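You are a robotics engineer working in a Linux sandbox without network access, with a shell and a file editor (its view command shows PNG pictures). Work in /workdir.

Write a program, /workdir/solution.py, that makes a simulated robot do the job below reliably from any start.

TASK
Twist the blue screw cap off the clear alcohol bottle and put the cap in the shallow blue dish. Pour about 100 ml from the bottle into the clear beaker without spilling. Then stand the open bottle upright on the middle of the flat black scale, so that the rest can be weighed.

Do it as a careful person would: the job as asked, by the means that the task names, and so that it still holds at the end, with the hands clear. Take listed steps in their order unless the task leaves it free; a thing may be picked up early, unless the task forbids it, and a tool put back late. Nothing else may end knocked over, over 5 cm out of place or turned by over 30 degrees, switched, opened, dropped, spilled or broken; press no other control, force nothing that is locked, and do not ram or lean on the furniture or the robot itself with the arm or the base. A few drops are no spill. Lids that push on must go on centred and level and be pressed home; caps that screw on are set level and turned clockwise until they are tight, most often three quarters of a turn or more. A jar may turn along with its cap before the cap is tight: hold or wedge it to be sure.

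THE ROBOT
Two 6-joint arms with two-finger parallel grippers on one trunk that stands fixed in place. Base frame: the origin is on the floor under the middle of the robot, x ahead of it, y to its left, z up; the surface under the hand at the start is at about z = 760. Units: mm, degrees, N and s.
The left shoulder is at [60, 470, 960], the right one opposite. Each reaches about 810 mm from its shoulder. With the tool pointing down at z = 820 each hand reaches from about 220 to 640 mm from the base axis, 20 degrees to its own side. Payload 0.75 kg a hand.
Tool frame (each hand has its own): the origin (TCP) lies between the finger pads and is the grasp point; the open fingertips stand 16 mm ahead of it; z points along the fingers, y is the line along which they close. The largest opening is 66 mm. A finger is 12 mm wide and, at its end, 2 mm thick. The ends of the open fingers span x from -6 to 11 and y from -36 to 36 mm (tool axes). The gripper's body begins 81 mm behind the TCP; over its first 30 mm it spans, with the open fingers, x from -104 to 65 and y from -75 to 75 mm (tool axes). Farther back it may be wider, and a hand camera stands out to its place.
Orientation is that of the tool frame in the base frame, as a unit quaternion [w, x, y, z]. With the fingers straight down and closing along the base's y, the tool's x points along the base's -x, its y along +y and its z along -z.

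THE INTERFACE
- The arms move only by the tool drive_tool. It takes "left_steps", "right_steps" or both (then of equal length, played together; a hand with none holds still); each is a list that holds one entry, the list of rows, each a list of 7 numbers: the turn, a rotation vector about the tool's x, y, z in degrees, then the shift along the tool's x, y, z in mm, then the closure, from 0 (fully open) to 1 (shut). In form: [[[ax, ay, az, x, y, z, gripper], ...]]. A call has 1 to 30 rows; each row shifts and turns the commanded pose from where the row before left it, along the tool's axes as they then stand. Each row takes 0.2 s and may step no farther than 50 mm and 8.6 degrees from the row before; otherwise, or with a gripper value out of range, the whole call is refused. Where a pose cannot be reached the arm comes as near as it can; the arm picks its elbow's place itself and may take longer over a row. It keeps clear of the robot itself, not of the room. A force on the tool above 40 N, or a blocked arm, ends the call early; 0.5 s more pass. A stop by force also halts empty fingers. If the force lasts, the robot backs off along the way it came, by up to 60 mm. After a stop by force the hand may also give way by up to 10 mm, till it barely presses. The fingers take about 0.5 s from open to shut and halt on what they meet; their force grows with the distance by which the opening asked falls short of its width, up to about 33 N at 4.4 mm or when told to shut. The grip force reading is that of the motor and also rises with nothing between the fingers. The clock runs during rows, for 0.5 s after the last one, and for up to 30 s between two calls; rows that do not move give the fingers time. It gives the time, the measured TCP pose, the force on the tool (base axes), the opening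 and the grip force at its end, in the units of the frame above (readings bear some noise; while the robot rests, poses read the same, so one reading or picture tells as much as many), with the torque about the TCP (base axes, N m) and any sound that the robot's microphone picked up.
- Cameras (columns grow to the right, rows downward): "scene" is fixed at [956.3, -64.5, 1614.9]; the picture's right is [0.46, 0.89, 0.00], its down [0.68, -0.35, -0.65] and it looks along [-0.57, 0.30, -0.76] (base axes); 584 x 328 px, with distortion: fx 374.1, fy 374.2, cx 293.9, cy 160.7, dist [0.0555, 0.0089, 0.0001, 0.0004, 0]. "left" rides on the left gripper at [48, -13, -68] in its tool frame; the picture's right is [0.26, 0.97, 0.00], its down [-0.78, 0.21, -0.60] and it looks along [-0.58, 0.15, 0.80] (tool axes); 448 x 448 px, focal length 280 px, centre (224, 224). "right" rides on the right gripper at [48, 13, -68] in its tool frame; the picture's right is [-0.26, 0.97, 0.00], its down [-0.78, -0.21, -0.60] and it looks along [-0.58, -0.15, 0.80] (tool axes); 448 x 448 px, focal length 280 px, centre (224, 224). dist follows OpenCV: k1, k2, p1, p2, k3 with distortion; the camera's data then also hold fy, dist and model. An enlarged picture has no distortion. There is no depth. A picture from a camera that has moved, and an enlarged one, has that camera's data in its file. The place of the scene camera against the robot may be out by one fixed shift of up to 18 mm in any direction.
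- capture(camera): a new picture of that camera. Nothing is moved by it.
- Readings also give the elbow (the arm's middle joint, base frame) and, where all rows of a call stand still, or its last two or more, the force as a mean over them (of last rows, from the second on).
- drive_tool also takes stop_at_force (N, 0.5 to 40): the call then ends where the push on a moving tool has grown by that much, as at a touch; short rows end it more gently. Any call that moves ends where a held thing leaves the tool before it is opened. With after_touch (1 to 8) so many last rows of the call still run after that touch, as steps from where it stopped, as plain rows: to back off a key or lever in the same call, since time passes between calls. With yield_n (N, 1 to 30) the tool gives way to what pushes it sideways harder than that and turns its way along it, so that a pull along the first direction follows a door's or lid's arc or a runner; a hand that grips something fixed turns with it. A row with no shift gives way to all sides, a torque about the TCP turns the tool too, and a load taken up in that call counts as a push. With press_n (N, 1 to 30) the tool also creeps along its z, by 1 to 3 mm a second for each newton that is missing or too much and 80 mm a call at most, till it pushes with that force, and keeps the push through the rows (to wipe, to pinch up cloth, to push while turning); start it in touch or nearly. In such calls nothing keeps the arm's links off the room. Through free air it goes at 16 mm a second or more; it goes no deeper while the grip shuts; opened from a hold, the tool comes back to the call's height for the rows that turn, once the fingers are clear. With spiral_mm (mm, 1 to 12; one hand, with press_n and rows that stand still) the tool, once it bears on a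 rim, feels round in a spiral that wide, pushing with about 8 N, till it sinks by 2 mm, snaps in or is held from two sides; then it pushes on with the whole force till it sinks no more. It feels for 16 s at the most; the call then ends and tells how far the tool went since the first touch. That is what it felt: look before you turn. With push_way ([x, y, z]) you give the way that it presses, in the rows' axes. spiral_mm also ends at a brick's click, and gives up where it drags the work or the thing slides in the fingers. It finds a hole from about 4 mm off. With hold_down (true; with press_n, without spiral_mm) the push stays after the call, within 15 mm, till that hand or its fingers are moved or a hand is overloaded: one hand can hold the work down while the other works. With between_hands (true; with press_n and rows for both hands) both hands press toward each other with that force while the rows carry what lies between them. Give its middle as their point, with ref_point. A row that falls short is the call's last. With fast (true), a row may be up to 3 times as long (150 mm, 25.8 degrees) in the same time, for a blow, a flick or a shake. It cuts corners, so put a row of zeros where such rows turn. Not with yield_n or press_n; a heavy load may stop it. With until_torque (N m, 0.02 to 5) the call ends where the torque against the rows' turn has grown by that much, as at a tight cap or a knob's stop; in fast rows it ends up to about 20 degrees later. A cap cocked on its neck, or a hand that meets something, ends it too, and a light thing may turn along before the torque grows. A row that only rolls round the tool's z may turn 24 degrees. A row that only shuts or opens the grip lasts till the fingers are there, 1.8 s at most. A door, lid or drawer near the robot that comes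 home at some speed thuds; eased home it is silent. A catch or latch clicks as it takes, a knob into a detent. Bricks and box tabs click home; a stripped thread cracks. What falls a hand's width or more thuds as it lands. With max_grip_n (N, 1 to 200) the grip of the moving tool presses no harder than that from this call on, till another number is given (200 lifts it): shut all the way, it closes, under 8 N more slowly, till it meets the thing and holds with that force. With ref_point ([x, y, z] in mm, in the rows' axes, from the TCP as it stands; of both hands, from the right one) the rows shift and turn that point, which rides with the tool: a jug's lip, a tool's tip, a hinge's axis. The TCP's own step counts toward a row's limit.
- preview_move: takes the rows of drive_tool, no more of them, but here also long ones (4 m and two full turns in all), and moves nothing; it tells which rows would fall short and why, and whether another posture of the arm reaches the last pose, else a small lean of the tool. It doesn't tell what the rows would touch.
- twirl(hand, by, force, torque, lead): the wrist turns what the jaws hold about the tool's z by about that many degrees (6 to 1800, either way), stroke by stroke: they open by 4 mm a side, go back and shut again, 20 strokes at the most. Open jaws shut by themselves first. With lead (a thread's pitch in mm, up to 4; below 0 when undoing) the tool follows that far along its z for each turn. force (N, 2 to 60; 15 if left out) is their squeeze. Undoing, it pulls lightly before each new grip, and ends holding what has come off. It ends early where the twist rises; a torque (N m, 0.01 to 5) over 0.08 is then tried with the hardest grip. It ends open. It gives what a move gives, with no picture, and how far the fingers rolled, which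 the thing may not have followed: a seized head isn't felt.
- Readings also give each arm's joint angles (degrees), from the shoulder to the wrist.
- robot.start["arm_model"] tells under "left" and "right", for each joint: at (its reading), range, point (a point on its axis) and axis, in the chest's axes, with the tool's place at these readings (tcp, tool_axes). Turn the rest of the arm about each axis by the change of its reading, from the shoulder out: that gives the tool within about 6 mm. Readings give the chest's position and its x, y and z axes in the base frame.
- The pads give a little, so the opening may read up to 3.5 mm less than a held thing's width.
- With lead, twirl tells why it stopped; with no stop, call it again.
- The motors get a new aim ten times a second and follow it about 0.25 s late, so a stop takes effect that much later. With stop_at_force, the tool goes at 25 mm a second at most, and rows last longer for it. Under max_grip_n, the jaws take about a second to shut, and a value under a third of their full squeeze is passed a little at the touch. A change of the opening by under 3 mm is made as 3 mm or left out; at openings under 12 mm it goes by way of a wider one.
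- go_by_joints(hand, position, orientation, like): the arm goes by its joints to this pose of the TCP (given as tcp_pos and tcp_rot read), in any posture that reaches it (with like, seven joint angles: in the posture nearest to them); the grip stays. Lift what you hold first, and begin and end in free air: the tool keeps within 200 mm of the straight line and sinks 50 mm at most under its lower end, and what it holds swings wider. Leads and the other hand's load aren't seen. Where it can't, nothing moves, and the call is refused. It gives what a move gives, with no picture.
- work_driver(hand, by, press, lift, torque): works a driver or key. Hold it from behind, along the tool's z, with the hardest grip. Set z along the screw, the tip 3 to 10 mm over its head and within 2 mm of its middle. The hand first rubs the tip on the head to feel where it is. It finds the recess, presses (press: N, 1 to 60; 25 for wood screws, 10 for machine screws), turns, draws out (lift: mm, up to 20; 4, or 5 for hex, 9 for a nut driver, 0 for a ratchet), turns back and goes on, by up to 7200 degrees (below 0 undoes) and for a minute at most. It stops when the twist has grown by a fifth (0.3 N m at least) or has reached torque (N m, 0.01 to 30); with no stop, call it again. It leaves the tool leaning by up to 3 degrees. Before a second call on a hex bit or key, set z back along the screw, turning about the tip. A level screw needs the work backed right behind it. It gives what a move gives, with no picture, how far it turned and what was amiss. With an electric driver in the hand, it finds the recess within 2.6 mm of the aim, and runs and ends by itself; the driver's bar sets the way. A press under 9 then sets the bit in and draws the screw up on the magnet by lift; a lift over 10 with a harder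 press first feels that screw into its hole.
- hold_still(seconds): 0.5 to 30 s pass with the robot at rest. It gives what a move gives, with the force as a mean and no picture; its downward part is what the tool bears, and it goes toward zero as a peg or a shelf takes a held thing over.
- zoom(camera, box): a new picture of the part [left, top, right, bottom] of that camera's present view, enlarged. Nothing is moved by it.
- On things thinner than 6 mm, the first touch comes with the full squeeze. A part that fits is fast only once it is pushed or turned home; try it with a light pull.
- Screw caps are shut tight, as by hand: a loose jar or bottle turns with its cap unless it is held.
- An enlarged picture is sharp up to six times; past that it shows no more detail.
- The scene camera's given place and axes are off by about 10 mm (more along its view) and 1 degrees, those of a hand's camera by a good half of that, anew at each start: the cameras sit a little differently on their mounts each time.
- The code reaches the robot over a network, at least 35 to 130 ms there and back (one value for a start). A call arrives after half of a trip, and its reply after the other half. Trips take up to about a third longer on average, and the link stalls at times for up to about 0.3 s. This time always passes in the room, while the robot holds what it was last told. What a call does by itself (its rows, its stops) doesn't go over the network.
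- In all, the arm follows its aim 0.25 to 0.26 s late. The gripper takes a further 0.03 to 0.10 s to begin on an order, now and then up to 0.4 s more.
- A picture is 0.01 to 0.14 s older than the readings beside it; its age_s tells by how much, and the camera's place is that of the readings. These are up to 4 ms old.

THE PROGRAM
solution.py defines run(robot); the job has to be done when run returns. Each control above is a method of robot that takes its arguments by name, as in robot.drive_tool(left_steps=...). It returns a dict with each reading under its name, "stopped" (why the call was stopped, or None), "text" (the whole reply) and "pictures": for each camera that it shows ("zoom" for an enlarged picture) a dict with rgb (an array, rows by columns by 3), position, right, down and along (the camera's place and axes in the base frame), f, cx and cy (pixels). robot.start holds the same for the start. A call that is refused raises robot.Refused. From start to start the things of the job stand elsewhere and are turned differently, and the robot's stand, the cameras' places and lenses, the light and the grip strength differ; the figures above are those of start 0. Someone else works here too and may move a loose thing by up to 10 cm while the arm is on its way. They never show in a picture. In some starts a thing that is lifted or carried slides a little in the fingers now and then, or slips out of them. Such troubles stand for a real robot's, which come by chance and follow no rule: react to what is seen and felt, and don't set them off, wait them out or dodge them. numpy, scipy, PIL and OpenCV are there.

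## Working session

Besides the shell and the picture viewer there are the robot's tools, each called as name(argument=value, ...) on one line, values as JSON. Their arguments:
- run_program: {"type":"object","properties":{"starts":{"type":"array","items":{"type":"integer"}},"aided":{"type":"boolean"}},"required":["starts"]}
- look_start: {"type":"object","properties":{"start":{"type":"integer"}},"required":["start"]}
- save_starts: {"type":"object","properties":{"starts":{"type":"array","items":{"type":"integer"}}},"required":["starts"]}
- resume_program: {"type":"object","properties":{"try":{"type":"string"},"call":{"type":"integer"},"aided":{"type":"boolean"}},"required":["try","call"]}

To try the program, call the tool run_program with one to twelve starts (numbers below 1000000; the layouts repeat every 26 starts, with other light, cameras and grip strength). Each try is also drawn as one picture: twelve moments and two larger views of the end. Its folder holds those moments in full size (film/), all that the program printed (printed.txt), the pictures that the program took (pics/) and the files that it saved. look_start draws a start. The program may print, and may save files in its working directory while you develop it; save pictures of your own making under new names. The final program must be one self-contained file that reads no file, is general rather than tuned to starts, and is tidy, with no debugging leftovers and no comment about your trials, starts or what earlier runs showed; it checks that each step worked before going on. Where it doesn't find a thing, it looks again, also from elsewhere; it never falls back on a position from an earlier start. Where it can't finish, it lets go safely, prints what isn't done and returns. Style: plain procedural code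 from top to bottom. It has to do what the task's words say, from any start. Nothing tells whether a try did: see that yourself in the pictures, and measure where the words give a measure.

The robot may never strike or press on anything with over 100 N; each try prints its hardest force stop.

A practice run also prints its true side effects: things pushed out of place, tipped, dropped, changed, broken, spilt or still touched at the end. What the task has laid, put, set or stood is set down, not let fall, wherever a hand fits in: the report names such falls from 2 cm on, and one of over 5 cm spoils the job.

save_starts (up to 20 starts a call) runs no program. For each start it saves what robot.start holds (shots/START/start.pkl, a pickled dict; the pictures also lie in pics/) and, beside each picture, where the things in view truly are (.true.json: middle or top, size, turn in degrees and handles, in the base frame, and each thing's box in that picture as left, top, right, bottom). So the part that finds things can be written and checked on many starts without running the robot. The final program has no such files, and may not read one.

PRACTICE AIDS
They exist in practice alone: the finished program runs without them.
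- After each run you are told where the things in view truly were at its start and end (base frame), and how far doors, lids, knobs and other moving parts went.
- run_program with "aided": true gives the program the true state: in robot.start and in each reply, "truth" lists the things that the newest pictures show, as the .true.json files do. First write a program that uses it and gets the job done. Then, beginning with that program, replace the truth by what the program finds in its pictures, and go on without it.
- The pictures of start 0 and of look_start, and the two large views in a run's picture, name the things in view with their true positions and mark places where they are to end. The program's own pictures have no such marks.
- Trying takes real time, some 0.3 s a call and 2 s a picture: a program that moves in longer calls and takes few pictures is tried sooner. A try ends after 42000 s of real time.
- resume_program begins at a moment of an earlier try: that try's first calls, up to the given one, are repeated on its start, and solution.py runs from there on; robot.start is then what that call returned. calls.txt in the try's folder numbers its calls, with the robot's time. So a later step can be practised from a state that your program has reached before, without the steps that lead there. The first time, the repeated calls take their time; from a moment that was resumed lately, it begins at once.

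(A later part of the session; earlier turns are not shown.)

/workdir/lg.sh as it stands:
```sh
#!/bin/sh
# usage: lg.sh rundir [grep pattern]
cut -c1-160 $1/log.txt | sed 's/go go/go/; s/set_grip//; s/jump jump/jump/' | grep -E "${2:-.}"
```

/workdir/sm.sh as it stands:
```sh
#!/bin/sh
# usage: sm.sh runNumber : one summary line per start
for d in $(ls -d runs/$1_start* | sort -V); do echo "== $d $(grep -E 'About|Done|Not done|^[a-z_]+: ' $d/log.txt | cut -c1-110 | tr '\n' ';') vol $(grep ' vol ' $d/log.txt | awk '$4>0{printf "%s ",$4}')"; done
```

run_program(starts=[122,123,119,118], aided=true)

```text
start 122: the program ran to its end; ended at 283 s after 241 calls; force stops 0; side effects: none; picture: runs/042_start122/film.png
truly, at the start (base frame, mm): alcohol bottle middle [366.0, 131.0, 854.0], turned -38.0 degrees; spare dish top [575.0, 88.0, 764.0], turned 95.0 degrees; lab beaker middle [568.0, -54.0, 807.0], turned -1.0 degrees; bench scale pan top [363.0, -20.0, 778.0], turned -90.0 degrees; lid middle [366.0, 131.0, 943.0], turned -38.0 degrees; count button middle [303.0, 198.0, 810.0], slid to -0.0 (shut 0.0, open 6.0); zero button middle [303.0, 158.0, 808.0], slid to -0.0 (shut 0.0, open 4.0); bench scale tare button middle [259.0, -75.0, 779.0], slid to -0.0 (shut 0.0, open 2.0); bench scale middle [345.0, -20.0, 769.0], turned -90.0 degrees; test button middle [480.0, 335.0, 828.0], slid to -0.0 (shut 0.0, open 4.0); tester power switch middle [480.0, 450.0, 825.0], turned to 0.0 degrees (shut 0.0, open 24.0); tester hood middle [586.0, 390.0, 862.0], turned to -0.0 degrees (shut 0.0, open 100.0); spare blue dish middle [575.0, 88.0, 772.0], turned 95.0 degrees; lens cleaning brush middle [550.0, -175.0, 776.0], turned 2.0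 degrees; greased lens barrel middle [492.0, -370.0, 872.0], turned -136.0 degrees
truly, at the end (base frame, mm): alcohol bottle middle [365.0, -19.0, 872.0], turned -55.0 degrees; spare dish top [575.0, 88.0, 764.0], turned 95.0 degrees; lab beaker middle [568.0, -54.0, 807.0], turned -1.0 degrees; top blister tray middle [462.0, -447.0, 862.0], turned -77.0 degrees; greased lens barrel middle [502.0, -414.0, 872.0], turned -128.0 degrees; greased lens barrel middle [492.0, -370.0, 872.0], turned -136.0 degrees; stacked blister tray middle [462.0, -447.0, 842.0], turned -77.0 degrees; greased lens barrel middle [537.0, -360.0, 872.0], turned 154.0 degrees; stacked blister tray middle [462.0, -447.0, 822.0], turned -77.0 degrees; tester power switch middle [480.0, 450.0, 825.0], turned to 0.0 degrees (shut 0.0, open 24.0); stacked blister tray middle [462.0, -447.0, 802.0], turned -77.0 degrees; tester hood middle [586.0, 390.0, 862.0], turned to -0.0 degrees (shut 0.0, open 100.0); test button middle [480.0, 335.0, 828.0], slid to -0.0 (shut 0.0, open 4.0); stacked blister tray middle [462.0, -447.0, 782.0], turned -77.0 degrees; lens barrel middle [334.0, -622.0, 790.0], turned -150.0 degrees; count button middle [303.0, 198.0, 810.0], slid to -0.0 (shut 0.0, open 6.0)
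truly, parts that move: count button slides from 0 (shut) to 6 (open) mm: -0 at the start, -0 to -0 on the way, -0 at the end; zero button slides from 0 (shut) to 4 (open) mm: -0 at the start, -0 to -0 on the way, -0 at the end; bench scale tare button slides from 0 (shut) to 2 (open) mm: -0 at the start, -0 to -0 on the way, -0 at the end; test button slides from 0 (shut) to 4 (open) mm: -0 at the start, -0 to -0 on the way, -0 at the end; tester power switch turns from 0 (shut) to 24 (open) degrees: 0 at the start, 0 to 0 on the way, 0 at the end; tester hood turns from 0 (shut) to 100 (open) degrees: -0 at the start, -0 to -0 on the way, -0 at the end; alcohol pump slides from 0 (shut) to 13 (open) mm: -0 at the start, -0 to -0 on the way, -0 at the end; grease pump slides from 0 (shut) to 13 (open) mm: -0 at the start, -0 to -0 on the way, -0 at the end
MISHAP hand_over 55
MISHAP place_cap 123

start 123: the program ran to its end; ended at 282 s after 230 calls; force stops 0; side effects: none; picture: runs/042_start123/film.png
truly, at the start (base frame, mm): alcohol bottle middle [402.0, 31.0, 854.0], turned 41.0 degrees; spare dish top [616.0, -80.0, 764.0], turned -90.0 degrees; lab beaker middle [596.0, -218.0, 807.0], turned -90.0 degrees; bench scale pan top [439.0, -170.0, 778.0], turned -90.0 degrees; lid middle [402.0, 31.0, 943.0], turned 41.0 degrees; count button middle [253.0, 48.0, 810.0], slid to -0.0 (shut 0.0, open 6.0); zero button middle [253.0, 8.0, 808.0], slid to -0.0 (shut 0.0, open 4.0); test button middle [430.0, 185.0, 828.0], slid to -0.0 (shut 0.0, open 4.0); bench scale tare button middle [335.0, -225.0, 779.0], slid to -0.0 (shut 0.0, open 2.0); bench scale middle [421.0, -170.0, 769.0], turned -90.0 degrees; lens cleaning brush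 middle [500.0, -325.0, 776.0], turned 2.0 degrees; tester hood middle [536.0, 240.0, 862.0], turned to -0.0 degrees (shut 0.0, open 100.0); greased lens barrel middle [442.0, -520.0, 872.0], turned -136.0 degrees; greased lens barrel middle [487.0, -510.0, 872.0], turned 154.0 degrees; grease pump middle [701.0, -180.0, 938.0], slid to -0.0 (shut 0.0, open 13.0); greased lens barrel middle [452.0, -564.0, 872.0], turned -128.0 degrees
truly, at the end (base frame, mm): alcohol bottle middle [441.0, -169.0, 872.0], turned 9.0 degrees; spare dish top [612.0, -80.0, 764.0], turned -91.0 degrees; lab beaker middle [596.0, -218.0, 807.0], turned -90.0 degrees; greased lens barrel middle [442.0, -520.0, 872.0], turned -136.0 degrees; greased lens barrel middle [487.0, -510.0, 872.0], turned 154.0 degrees; greased lens barrel middle [452.0, -564.0, 872.0], turned -128.0 degrees; greased lens barrel middle [497.0, -554.0, 872.0], turned -67.0 degrees; top blister tray middle [412.0, -597.0, 862.0], turned -77.0 degrees; greased lens barrel middle [462.0, -608.0, 872.0], turned -8.0 degrees; greased lens barrel middle [507.0, -598.0, 872.0], turned -133.0 degrees; stacked blister tray middle [412.0, -597.0, 842.0], turned -77.0 degrees; greased lens barrel middle [472.0, -652.0, 872.0], turned -137.0 degrees; greased lens barrel middle [517.0, -642.0, 872.0], turned 8.0 degrees; stacked blister tray middle [412.0, -597.0, 822.0], turned -77.0 degrees; stacked blister tray middle [412.0, -597.0, 802.0], turned -77.0 degrees; stacked blister tray middle [412.0, -597.0, 782.0], turned -77.0 degrees
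truly, parts that move: count button slides from 0 (shut) to 6 (open) mm: -0 at the start, -0 to -0 on the way, -0 at the end; zero button slides from 0 (shut) to 4 (open) mm: -0 at the start, -0 to -0 on the way, -0 at the end; test button slides from 0 (shut) to 4 (open) mm: -0 at the start, -0 to -0 on the way, -0 at the end; bench scale tare button slides from 0 (shut) to 2 (open) mm: -0 at the start, -0 to -0 on the way, -0 at the end; tester hood turns from 0 (shut) to 100 (open) degrees: -0 at the start, -0 to -0 on the way, -0 at the end; grease pump slides from 0 (shut) to 13 (open) mm: -0 at the start, -0 to -0 on the way, -0 at the end; alcohol pump slides from 0 (shut) to 13 (open) mm: -0 at the start, -0 to -0 on the way, -0 at the end
MISHAP hand_over 50
MISHAP place_cap 115

start 119: the program ran to its end; ended at 316 s after 238 calls; force stops 0; side effects: none; picture: runs/042_start119/film.png
truly, at the start (base frame, mm): alcohol bottle middle [318.0, 120.0, 854.0], turned 16.0 degrees; spare dish top [543.0, 20.0, 764.0], turned -90.0 degrees; lab beaker middle [532.0, -133.0, 807.0], turned -61.0 degrees; bench scale pan top [366.0, -70.0, 778.0], turned -90.0 degrees; lid middle [318.0, 120.0, 943.0], turned 16.0 degrees; bench scale tare button middle [262.0, -125.0, 779.0], slid to -0.0 (shut 0.0, open 2.0); bench scale middle [348.0, -70.0, 769.0], turned -90.0 degrees; count button middle [253.0, 148.0, 810.0], slid to -0.0 (shut 0.0, open 6.0); zero button middle [253.0, 108.0, 808.0], slid to -0.0 (shut 0.0, open 4.0); test button middle [430.0, 285.0, 828.0], slid to -0.0 (shut 0.0, open 4.0); lens cleaning brush middle [500.0, -225.0, 776.0], turned 2.0 degrees; spare blue dish middle [543.0, 20.0, 772.0], turned -90.0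 degrees; tester hood middle [536.0, 340.0, 862.0], turned to -0.0 degrees (shut 0.0, open 100.0); tester power switch middle [430.0, 400.0, 825.0], turned to 0.0 degrees (shut 0.0, open 24.0); grease pump middle [701.0, -80.0, 938.0], slid to -0.0 (shut 0.0, open 13.0)
truly, at the end (base frame, mm): alcohol bottle middle [369.0, -72.0, 872.0], turned -1.0 degrees; spare dish top [543.0, 20.0, 764.0], turned -90.0 degrees; lab beaker middle [532.0, -133.0, 807.0], turned -61.0 degrees; top blister tray middle [412.0, -497.0, 862.0], turned -77.0 degrees; test button middle [430.0, 285.0, 828.0], slid to -0.0 (shut 0.0, open 4.0); count button middle [253.0, 148.0, 810.0], slid to -0.0 (shut 0.0, open 6.0); tester power switch middle [430.0, 400.0, 825.0], turned to 0.0 degrees (shut 0.0, open 24.0); tester hood middle [536.0, 340.0, 862.0], turned to -0.0 degrees (shut 0.0, open 100.0); lens cleaning brush middle [500.0, -225.0, 776.0], turned 2.0 degrees
truly, parts that move: bench scale tare button slides from 0 (shut) to 2 (open) mm: -0 at the start, -0 to -0 on the way, -0 at the end; count button slides from 0 (shut) to 6 (open) mm: -0 at the start, -0 to -0 on the way, -0 at the end; zero button slides from 0 (shut) to 4 (open) mm: -0 at the start, -0 to -0 on the way, -0 at the end; test button slides from 0 (shut) to 4 (open) mm: -0 at the start, -0 to -0 on the way, -0 at the end; tester hood turns from 0 (shut) to 100 (open) degrees: -0 at the start, -0 to -0 on the way, -0 at the end; tester power switch turns from 0 (shut) to 24 (open) degrees: 0 at the start, 0 to 0 on the way, 0 at the end; grease pump slides from 0 (shut) to 13 (open) mm: -0 at the start, -0 to -0 on the way, -0 at the end; alcohol pump slides from 0 (shut) to 13 (open) mm: -0 at the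 start, -0 to -0 on the way, -0 at the end
MISHAP hand_over 51
MISHAP place_cap 120
MISHAP pick_up_cap 145
MISHAP pick_up_cap 170
MISHAP pick_up_cap 195
MISHAP pick_up_cap 220

start 118: the program ran to its end; ended at 336 s after 256 calls; force stops 1, the hardest at 40 N; side effects: none; picture: runs/042_start118/film.png
truly, at the start (base frame, mm): alcohol bottle middle [322.0, 240.0, 854.0], turned -8.0 degrees; spare dish top [520.0, 103.0, 764.0], turned -90.0 degrees; lab beaker middle [527.0, -71.0, 807.0], turned 5.0 degrees; bench scale pan top [343.0, 13.0, 778.0], turned -90.0 degrees; lid middle [322.0, 240.0, 943.0], turned -8.0 degrees; test button middle [430.0, 335.0, 828.0], slid to -0.0 (shut 0.0, open 4.0); count button middle [253.0, 198.0, 810.0], slid to -0.0 (shut 0.0, open 6.0); zero button middle [253.0, 158.0, 808.0], slid to -0.0 (shut 0.0, open 4.0); bench scale tare button middle [239.0, -42.0, 779.0], slid to -0.0 (shut 0.0, open 2.0); bench scale middle [325.0, 13.0, 769.0], turned -90.0 degrees; tester hood middle [536.0, 390.0, 862.0], turned to -0.0 degrees (shut 0.0, open 100.0); tester power switch middle [430.0, 450.0, 825.0], turned to 0.0 degrees (shut 0.0, open 24.0); spare blue dish middle [520.0, 103.0, 772.0], turned -90.0 degrees; lens cleaning brush middle [500.0, -175.0, 776.0], turned 2.0 degrees; alcohol pump middle [704.0, 130.0, 918.0], slid to -0.0 (shut 0.0, open 13.0); grease pump middle [701.0, -30.0, 938.0], slid to -0.0 (shut 0.0, open 13.0)
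truly, at the end (base frame, mm): alcohol bottle middle [346.0, 12.0, 872.0], turned -37.0 degrees; spare dish top [520.0, 103.0, 764.0], turned -90.0 degrees; lab beaker middle [527.0, -70.0, 807.0], turned 5.0 degrees; greased lens barrel middle [462.0, -458.0, 872.0], turned -8.0 degrees; greased lens barrel middle [452.0, -414.0, 872.0], turned -128.0 degrees; top blister tray middle [412.0, -446.0, 862.0], turned -77.0 degrees; greased lens barrel middle [472.0, -502.0, 872.0], turned -137.0 degrees; greased lens barrel middle [442.0, -370.0, 872.0], turned -136.0 degrees; greased lens barrel middle [507.0, -448.0, 872.0], turned -133.0 degrees; greased lens barrel middle [497.0, -404.0, 872.0], turned -67.0 degrees; greased lens barrel middle [517.0, -492.0, 872.0], turned 8.0 degrees; stacked blister tray middle [412.0, -446.0, 842.0], turned -77.0 degrees; greased lens barrel middle [487.0, -360.0, 872.0], turned 155.0 degrees; tester power switch middle [430.0, 450.0, 825.0], turned to 0.0 degrees (shut 0.0, open 24.0); tester hood middle [536.0, 390.0, 862.0], turned to -0.0 degrees (shut 0.0, open 100.0); stacked blister tray middle [412.0, -446.0, 822.0], turned -77.0 degrees
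truly, parts that move: test button slides from 0 (shut) to 4 (open) mm: -0 at the start, -0 to -0 on the way, -0 at the end; count button slides from 0 (shut) to 6 (open) mm: -0 at the start, -0 to -0 on the way, -0 at the end; zero button slides from 0 (shut) to 4 (open) mm: -0 at the start, -0 to -0 on the way, -0 at the end; bench scale tare button slides from 0 (shut) to 2 (open) mm: -0 at the start, -0 to -0 on the way, -0 at the end; tester hood turns from 0 (shut) to 100 (open) degrees: -0 at the start, -0 to -0 on the way, -0 at the end; tester power switch turns from 0 (shut) to 24 (open) degrees: 0 at the start, 0 to 0 on the way, 0 at the end; alcohol pump slides from 0 (shut) to 13 (open) mm: -0 at the start, -0 to -0 on the way, -0 at the end; grease pump slides from 0 (shut) to 13 (open) mm: -0 at the start, -0 to -0 on the way, -0 at the end
MISHAP hand_over 50
MISHAP place_cap 114
MISHAP pick_up_cap 139
```

```bash
cd /workdir; ./sm.sh 042; grep -h INJECTED runs/042*/log.txt; ./lg.sh runs/042_start118 | sed -n '/STEP pick_up_cap/,/STEP place_cap/p' | grep -v 'find cap m=0.[0-6]' | cut -c1-150 | head -50;  ./lg.sh runs/042_start119 | sed -n '/STEP pick_up_cap/,/STEP back_off/p' | grep see | head -8
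```

```text
== runs/042_start118 hand_over: injected drop;place_cap: injected drop;pick_up_cap: the left arm did not get through (stopped in row 4 (left hand): the force on the tool passed its ;About 93 ml are in the beaker.;Done.; vol 46 73 79 76 94 100 93 
== runs/042_start119 hand_over: injected drop;place_cap: injected drop;pick_up_cap: the cap is not to be seen;pick_up_cap: the cap is not to be seen;pick_up_cap: the cap is not to be seen;pick_up_cap: the cap is not to be seen;Not done: put the cap in the dish; pour 100 ml into the beaker; stand the bottle on the scale; vol 
== runs/042_start122 hand_over: injected drop;place_cap: injected drop;About 94 ml are in the beaker.;Done.; vol 33 47 58 57 80 91 94 
== runs/042_start123 hand_over: injected drop;place_cap: injected drop;About 100 ml are in the beaker.;Done.; vol 60 78 90 87 96 100 100 
INJECTED drop left alco[324 236 854]/0 lid[324 236 943]/0
INJECTED drop left alco[339  13 906]/2 lid[312 128 768]/0
INJECTED drop left alco[318 121 854]/0 lid[318 121 943]/0
INJECTED drop left alco[367 -73 906]/1 lid[217  19 777]/90
INJECTED drop left alco[366 131 854]/0 lid[366 131 943]/0
INJECTED drop left alco[369 -13 903]/1 lid[585  67 772]/0
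INJECTED drop left alco[404  31 854]/0 lid[404  31 943]/0
INJECTED drop left alco[ 443 -166  915]/1 lid[476  40 768]/0
STEP pick_up_cap
STATE 120_pick_up_cap 120
#121 go pick_up_cap t=173 r [ 400 -280 1025] miss=[-1 -1 12] 1.7 F=[-2  1  1] w=59.9 alco[ 373 -267 1014]/4 lid[312 128 768]/0
#127 see 29 find loose_cap m=0.93 pos=[293 157 793] d=[-77.4 -42.9  32.5] lean=[0. 0.]
#128 jump look_from_above t=179 l [ 209  288 1051] miss=[ 1 -1 -5] 1.5 F=[ 6 -8  6] w=65.9 alco[ 373 -267 1014]/4 lid[312 128 768]/0
#129 see 30 find loose_cap m=0.88 pos=[319 143 763] d=[ 9.7 -7.2  2.5] lean=[-1.3 -2.5]
#130 go close_in t=183 l [318 142 830] miss=[0 2 0] 0.1 F=[-2  2 -1] w=65.9 alco[ 373 -267 1014]/4 lid[312 128 768]/0
#131 see 31 close_in loose_cap m=0.80 pos=[313 128 766] d=[ -6.  -14.8   3.4] lean=[-1.3 -2.5]
#132 go close_in t=184 l [312 126 806] miss=[0 0 0] 0.2 F=[-5  7 -2] w=65.9 alco[ 373 -267 1013]/4 lid[312 128 768]/0
#133 see 32 close_in loose_cap m=0.83 pos=[314 126 763] d=[ 0.3 -2.5 -3.3] lean=[-1.3 -2.5]
#134 go close_in t=186 l [314 124 784] miss=[ 0 -1  4] 0.5 F=[-2  1  5] w=65.9 alco[ 373 -267 1013]/4 lid[312 128 768]/0
#135 go close_in t=188 l [314 123 784] miss=[ 0 -1  4] 0.6 F=[-5  7  4] w=65.9 alco[ 373 -267 1013]/4 lid[312 128 768]/0
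#136 go close_in t=189 l [314 123 784] miss=[ 0 -1  4] 0.6 F=[-1  3 10] w=65.6 alco[ 373 -267 1013]/4 lid[312 128 768]/0
#137 see 33 close_in loose_cap m=0.77 pos=[313 125 762] d=[-0.6 -0.8 -0.8] lean=[-1.3 -2.5]
#138 go close_in t=191 l [314 123 784] miss=[ 1 -1  4] 0.5 F=[-1  3 16] w=65.6 alco[ 373 -267 1013]/4 lid[312 128 768]/0
#139 go close_in t=192 l [314 123 784] miss=[ 1 -1  4] 0.6 F=[-4  5  0] w=65.9 alco[ 373 -267 1013]/4 lid[312 128 768]/0
pick_up_cap: the left arm did not get through (stopped in row 4 (left hand): the force on the tool passed its limit at 40 N (the readings are from aft
MISHAP
STEP back_off
STATE 139_back_off 139
#140 go back_off t=194 l [314 123 784] miss=[0 0 0] 0.1 F=[-2  5  0] w=65.9 alco[ 373 -267 1012]/4 lid[312 128 768]/0
#141 go back_off t=195 r [ 400 -281 1024] miss=[0 0 0] 0.3 F=[  5   4 -11] w=59.9 alco[ 373 -267 1012]/4 lid[312 128 768]/0
#142 go wait_over_scale t=201 r [370   4 924] miss=[2 1 8] 1.2 F=[ 0 -2  0] w=58.3 alco[336   4 906]/6 lid[312 128 768]/0
#143 go wait_over_scale t=202 r [368   4 918] miss=[0 1 1] 0.4 F=[ 1  2 -4] w=58.3 alco[334   4 900]/6 lid[312 128 768]/0
#144 grip0 back_off t=203 l [314 122 785] miss=[0 0 0] 0.0 F=[-4  4  0] w=65.9 alco[334   4 900]/6 lid[312 128 768]/0
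#145 go raise_left t=207 l [ 267  182 1046] miss=[-1  0  6] 2.0 F=[-7 10 -6] w=65.9 alco[334   3 900]/6 lid[312 128 768]/0
#146 jump back_off t=207 r [368   3 917] miss=[ -1  -2 -14] 1.9 F=[ 1  0 -2] w=58.3 alco[334   3 899]/6 lid[312 128 768]/0
STEP pick_up_cap
STATE 146_pick_up_cap 146
#147 go pick_up_cap t=214 r [ 402 -281 1010] miss=[ 0 -2 -4] 0.8 F=[  4  -1 -10] w=55.9 alco[ 362 -276  984]/11 lid[312 128 768]/0
#148 jump look_from_above t=215 l [ 218  279 1051] miss=[ 1 -1 -5] 1.5 F=[ 7 -8  6] w=65.9 alco[ 362 -276  984]/11 lid[312 128 768]/0
#149 see 34 find loose_cap m=0.92 pos=[320 142 762] d=[ 0.1 -0.8 -0.4] lean=[-1.5 -2.5]
#150 go close_in t=219 l [315 143 816] miss=[ -3   4 -14] 1.9 F=[ 0 -2 -5] w=65.9 alco[ 362 -276  984]/11 lid[312 128 768]/0
#151 go close_in t=221 l [319 138 829] miss=[ 1 -2  0] 0.4 F=[ 3 -3 -1] w=65.9 alco[ 361 -276  984]/11 lid[312 128 768]/0
#152 see 35 close_in loose_cap m=0.92 pos=[315 127 763] d=[ -4.8 -15.    1.1] lean=[-1.5 -2.5]
#153 go close_in t=222 l [313 126 800] miss=[-1  0 -2] 0.7 F=[-4  6 -3] w=65.9 alco[ 361 -276  984]/12 lid[312 128 768]/0
#154 see 36 close_in loose_cap m=0.82 pos=[314 125 762] d=[-0.9 -1.6 -0.9] lean=[-1.5 -2.5]
#155 go close_in t=224 l [314 123 784] miss=[ 1 -2  4] 0.7 F=[-2  3  2] w=65.9 alco[ 361 -276  984]/12 lid[312 128 768]/0
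#156 go close_in t=226 l [314 125 780] miss=[0 0 1] 0.2 F=[0 1 1] w=65.9 alco[ 361 -275  985]/12 lid[312 128 768]/0
#157 see 37 close_in loose_cap m=0.78 pos=[313 125 762] d=[-0.7 -0.6 -0.6] lean=[-1.5 -2.5]
#158 go close_in t=228 l [314 125 780] miss=[1 1 1] 0.2 F=[-4  8  1] w=65.9 alco[ 361 -275  985]/12 lid[312 128 768]/0
#159 go close_in t=229 l [314 125 780] miss=[1 1 1] 0.4 F=[2 1 7] w=65.6 alco[ 361 -275  985]/12 lid[312 128 768]/0
#160 go close_in t=230 l [314 125 780] miss=[1 1 1] 0.5 F=[ 4 -4  5] w=65.6 alco[ 361 -275  985]/12 lid[312 128 768]/0
#161 grip1 close_in t=232 l [314 124 780] miss=[0 0 0] 0.0 F=[0 1 1] w=32.1 alco[ 361 -276  985]/12 lid[313 128 768]/0
#162 go raise_left t=236 l [ 263  186 1042] miss=[-3  0  2] 0.5 F=[-2  2  0] w=32.1 alco[ 361 -275  985]/12 lid[ 258  186 1029]/1
STEP place_cap
#135 see 30 find loose_cap m=0.18 pos=[586  65 736] d=[ 16.1  64.5 -24.1] lean=[-0.1 -2.1]
#137 see 31 find loose_cap m=0.13 pos=[296 -50 763] d=[-74.  -49.6   3.2] lean=[-0.4 -1.7]
#139 see 32 find loose_cap m=0.25 pos=[ 626 -235  759] d=[ 56.3 -34.8  -1.4] lean=[ 0.  -1.7]
#141 see 33 find loose_cap m=0.15 pos=[ 297 -174  742] d=[-73.2  25.9 -18.5] lean=[-0.5 -1.7]
#143 see 34 find loose_cap m=0.28 pos=[539 315 734] d=[-31.4 114.6 -25.9] lean=[ 0.1 -1.3]
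#145 see 35 find loose_cap m=0.12 pos=[415 295 786] d=[45.1 95.4 26. ] lean=[-0.2 -1.6]
pick_up_cap: the cap is not to be seen
#160 see 36 find loose_cap m=0.20 pos=[502  15 781] d=[-68.2  15.1  20.8] lean=[ 0.2 -1.6]
```

```bash
cd /workdir && wc -l src/*.py && cat src/a_head.py src/b_motion.py
```

```text
   93 src/a_head.py
  157 src/b_motion.py
  247 src/c_vision.py
  134 src/d_look.py
  339 src/e_steps.py
   87 src/f_run.py
 1057 total
"""Uncap the alcohol bottle, put the cap in the dish, pour 100 ml into the beaker, stand the bottle on the scale.

The left hand lifts the bottle by its cap and hands it to the right hand, which keeps it until it stands on the scale.
The left hand turns the cap off, lays it in the dish and from then on serves as the eye.
An arm's readings are off by centimetres, so every approach is steered by what a hand camera sees.
Units are mm and degrees. A "pose" is a pair of a position and a rotation matrix.
"""
from collections import namedtuple
from types import SimpleNamespace

import cv2
import numpy as np
from scipy.optimize import least_squares
from scipy.spatial.transform import Rotation

UP = np.array([0.0, 0.0, 1.0])
LEVEL = np.eye(3)
TABLE = 760.0
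CLEAR_H, LOOKOUT_H = 1040.0, 1110.0  # with its TCP and its camera this high, the left hand is above everything

# The robot
SHOULDER = {"left": np.array([60.0, 470.0, 960.0]), "right": np.array([60.0, -470.0, 960.0])}
MIRROR = {"left": -1, "right": 1}
UPPER_ARM, ELBOW_OFFSET, FOREARM, HAND, LONGEST = 300.0, 59.5, 300.0, 199.7, 598.0
JOINT_RANGE = np.array([[-175, -104, 2, -175, -105, -175], [175, 70, 178, 175, 126, 175]], float)
SLACK = np.array([[0.2, 2.2, 0.75, 0.3, 0.7, 0.3], [-0.2, 0.0, -0.1, -0.3, -0.15, -0.3]])  # lag when falling, rising
LOAD_LAG = np.array([0, 0.7, 0.35, 0, 0.2, 0])  # what the bottle's weight adds to it
OPENING = 66.0
PAST_FINGERS, PAST_CAP = [-0.31, 0.14, 0.94], [-0.15, 0.13, 0.98]  # clear lines of sight of the left camera, tool axes

# The things; heights are from each thing's foot
BODY_R, LABEL_LOW, BAND_LOW, BAND_HIGH = 34.0, 39.1, 99.7, 115.0
RING_R, RING_H, MOUTH_R, MOUTH_H = 16.7, 170.9, 14.0, 188.0
CAP_R, CAP_LOW, CAP_TOP = 16.8, 175.0, 191.0
DISH_R, DISH_H, DISH_FLOOR = 61.0, 24.0, 4.0
BEAKER_R, BEAKER_H, BEAKER_FLOOR, RIM_R, SPOUT = 33.5, 94.0, 1.9, 34.2, 3.8
SCALE_LONG, SCALE_WIDE, SCALE_H, PAN_SHIFT = 220.0, 170.0, 18.0, 18.0
DISPLAY_NEAR, DISPLAY_FAR, DISPLAY_HALF = -98.0, -73.5, 30.0

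# The way the job is done
LIFT_H, TWIST_H = 183.0, 192.5  # the left TCP on the bottle's axis, to lift the bottle and to turn only its cap
GRIP_H, GRIP_DEPTH = 110.0, 10.0  # the right hand holds the bottle at this height, this far behind its TCP
MEETING = np.array([305.0, 95.0, TABLE + 80])  # the bottle's foot while both hands work on it
ASIDE = np.array([380.0, -260.0, TABLE + 150])  # the bottle's foot while the left hand needs the room
STROKE, PITCH = 160.0, 3.3  # how far the wrist rolls to either side, and how far the cap rises in a full turn
POUR_WAY, DRY_TILT = -10.0, 48.0  # the azimuth in which the bottle is tipped, and a tilt at which nothing runs out
WANTED_ML, ML_PER_MM = 100.0, 3.45  # the beaker's graduation
LEVELS = np.arange(0, 60, 0.4)

Sighting = namedtuple("Sighting", "pos rot match")  # a thing's foot and axes, and how well its outline fitted
me = SimpleNamespace()  # the robot, its latest reading, its commands and what it has seen


class Trouble(Exception):
    """A step did not work."""


# ---------------------------------------------------------------- geometry

def unit(v):
    return np.asarray(v, float) / max(np.linalg.norm(v), 1e-9)


def turn(vector):
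    return Rotation.from_rotvec(np.asarray(vector, float), degrees=True).as_matrix()


def turn_of(rot):
    return Rotation.from_matrix(rot).as_rotvec(degrees=True)


def heading(azimuth):
    return turn(UP * azimuth)[:, 0]


def azimuth_of(v):
    return np.degrees(np.arctan2(v[1], v[0]))


def gap(a, b):
    """Distance along the table."""
    return np.linalg.norm((np.asarray(a) - b)[:2])


def swing(a, b):
    """The shortest rotation that takes the direction a to b."""
    axis = np.cross(a, b)
    return turn(unit(axis) * np.degrees(np.arctan2(np.linalg.norm(axis), a @ b)))


def pointing(azimuth, pitch):
    """A tool that points `pitch` below level, with level jaws and its camera underneath."""
    return turn(UP * azimuth) @ turn([0, 90 + pitch, 0])


# ---------------------------------------------------------------- moving the arms

def pose(hand):
    w, x, y, z = me.reading[hand + "_tcp_rot"]
    return np.array(me.reading[hand + "_tcp_pos"], float), Rotation.from_quat([x, y, z, w]).as_matrix()


def width(hand):
    return me.reading[hand + "_gripper_width"]


def holds(hand):
    """Whether the left hand has the cap, or the right hand the bottle, between its fingers."""
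    return me.closure[hand] == 1 and (abs(width(hand) - 2 * CAP_R) < 6 if hand == "left" else width(hand) > 50)


def joints_for(hand, pos, rot, bent=None):
    """The six joint angles of a pose. At work the left wrist is bent down (1) and the right one up (-1)."""
    wrist = pos - HAND * rot[:, 2] - SHOULDER[hand]
    upper, crook = np.hypot(UPPER_ARM, ELBOW_OFFSET), np.arctan2(ELBOW_OFFSET, UPPER_ARM)
    bend = np.arccos(np.clip((wrist @ wrist - upper ** 2 - FOREARM ** 2) / (2 * upper * FOREARM), -1, 0.95))
    lift = np.arctan2(gap(wrist, 0), wrist[2]) - np.arctan2(FOREARM * np.sin(bend), upper + FOREARM * np.cos(bend))
    rest = (turn(UP * azimuth_of(wrist)) @ turn([0, np.degrees(lift + bend), 0])).T @ rot
    mirror, bent = MIRROR[hand], bent or -MIRROR[hand]
    return np.degrees([mirror * np.arctan2(wrist[1], wrist[0]), lift - crook, bend + crook,
                       mirror * np.arctan2(bent * rest[1, 2], bent * rest[0, 2]),
                       bent * np.arccos(np.clip(rest[2, 2], -1, 1)),
                       mirror * np.arctan2(bent * rest[2, 1], -bent * rest[2, 0])])


def pose_for(hand, joints):
    about_z = UP * MIRROR[hand]
    upper = turn(about_z * joints[0]) @ turn([0, joints[1], 0])
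    fore = upper @ turn([0, joints[2], 0])
    rot = fore @ turn(about_z * joints[3]) @ turn([0, joints[4], 0]) @ turn(about_z * joints[5])
    return SHOULDER[hand] + upper @ [ELBOW_OFFSET, 0, UPPER_ARM] + FOREARM * fore[:, 2] + HAND * rot[:, 2], rot


def reachable(hand, pos, rot, spare=0.0):
    joints = joints_for(hand, pos, rot)
    stretch = np.linalg.norm(pos - HAND * rot[:, 2] - SHOULDER[hand])
    return stretch < LONGEST - spare and np.all((joints > JOINT_RANGE[0] + 3) & (joints < JOINT_RANGE[1] - 3))


def between(start, end, step, degrees):
    """Evenly spaced poses after `start`, up to `end`."""
    rotation = turn_of(start[1].T @ end[1])
    count = int(np.ceil(max(np.linalg.norm(end[0] - start[0]) / step, np.linalg.norm(rotation) / degrees, 1e-3)))
    shares = np.arange(1, count + 1) / count
    return [(start[0] + (end[0] - start[0]) * share, start[1] @ turn(rotation * share)) for share in shares]


def give_up_move(hand):
    me.aim = {each: pose(each) for each in SHOULDER}
    raise Trouble(f"the {hand} arm did not get through ({me.reading['stopped'] or 'out of reach'})")


def drive(hand, aims):
    """Command these poses, one a row."""
    rows = []
    for pos, rot in aims:
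        last_pos, last_rot = me.aim[hand]
        rows.append(np.r_[turn_of(last_rot.T @ rot), last_rot.T @ (pos - last_pos), me.closure[hand]].tolist())
        me.aim[hand] = (pos, rot)
    for first in range(0, len(rows), 30):
        me.reading = me.robot.drive_tool(**{hand + "_steps": [rows[first:first + 30]]})
        if me.reading["stopped"] or "short" in me.reading["text"]:
            give_up_move(hand)


def go(hand, *path, step=25.0, degrees=5.0, learn=True, settle=True):
    """Pass through poses in straight lines.

    Each joint is commanded ahead by its slack, which is learnt on the way. To settle, the command
    returns to the middle of the slack, where the arm neither creeps nor sags under a new load.
    """
    waypoints, load = [pose(hand), *path], LOAD_LAG * (me.loaded == hand)
    held, aim = joints_for(hand, *pose(hand)), joints_for(hand, *me.aim[hand])
    way, aims, (falling, rising) = np.zeros(6), [me.aim[hand]], me.slack[hand]
    for start, end in zip(waypoints, waypoints[1:]):
        for target in between(start, end, step, degrees):
            wanted = joints_for(hand, *target)
            moves = np.abs(wanted - held) > 0.08
            way[moves], held[moves] = np.sign(wanted - held)[moves], wanted[moves]
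            aim = np.where(moves, wanted - load - np.where(way > 0, rising, falling), aim)
            aims += between(aims[-1], pose_for(hand, aim), 45, 8)
    if settle:
        aims += 2 * aims[-1:] + between(aims[-1], pose_for(hand, held - load - (falling + rising) / 2), 45, 8)
    drive(hand, aims[1:])
    if settle and learn:
        lag = joints_for(hand, *pose(hand)) - aim - load
        rising[way > 0], falling[way < 0] = lag[way > 0], lag[way < 0]


def reach(hand, pos, rot, within=1.5, tries=3, step=25.0):
    for _ in range(tries):
        go(hand, (pos, rot), step=step)
        if np.linalg.norm(pose(hand)[0] - pos) < within and np.linalg.norm(turn_of(pose(hand)[1].T @ rot)) < 1:
            return


def jump(hand, pos, rot, bent=None):
    """A long move through free air, by the joints."""
    x, y, z, w = Rotation.from_matrix(rot).as_quat().tolist()
    me.reading = me.robot.go_by_joints(hand=hand, position=pos.tolist(), orientation=[w, x, y, z],
                                       like=np.insert(joints_for(hand, pos, rot, bent), 2, 0).tolist())
    me.aim[hand] = (pos, rot)
    if me.reading["stopped"]:
        give_up_move(hand)


def set_grip(hand, closure):
    me.closure[hand] = closure
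    drive(hand, [me.aim[hand]])


def roll_left(strokes, rise=0.0):
    """Roll the left hand by so many strokes, clockwise from behind, rising by `rise` in a full turn."""
    pos, rot = pose("left")
    angles = np.sign(strokes) * STROKE * np.arange(1, abs(strokes) + 1)
    go("left", *[(pos - rise * abs(a) / 360 * rot[:, 2], rot @ turn(UP * a)) for a in angles], degrees=7, learn=False)


def set_down(hand, pos, rot):
    """Lower what the hand holds, from this pose on, until it rests on something, and let go."""
    for depth in range(0, 45, 4):
        go(hand, (pos - UP * depth, rot), step=4, learn=False)
        if pose(hand)[0][2] > pos[2] - depth + 6:
            break
    set_grip(hand, 0)
    if me.loaded == hand:
        me.loaded = None


def raise_left():
    """Draw the left hand back along its fingers, then up to where it is clear of everything."""
    pos, rot = pose("left")
    pos = pos - 55 * rot[:, 2] + UP * 8
    inward = heading(azimuth_of(SHOULDER["left"] - pos))
    go("left", (pos, rot), (pos + max(CLEAR_H - pos[2], 0) * (UP + 0.4 * inward), rot), learn=False)


def withdraw_right():
    """Slide the open right hand up to the bottle's shoulder, which its tips can pass, and take it away."""
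    set_grip("right", 0)
    pos, rot = pose("right")
    if pos[2] < CLEAR_H:
        up = rot @ me.held[:, 2]
        go("right", (pos + 48 * up, rot), step=8, learn=False)
        go("right", (pos + 50 * up - 90 * rot[:, 2], rot), (pos + 130 * up - 130 * rot[:, 2], rot))
    park("right")


def park(hand, azimuth=0, pitch=28):
    jump(hand, SHOULDER[hand] + 340 * heading(azimuth) + UP * 170, pointing(azimuth, pitch), bent=1)
```

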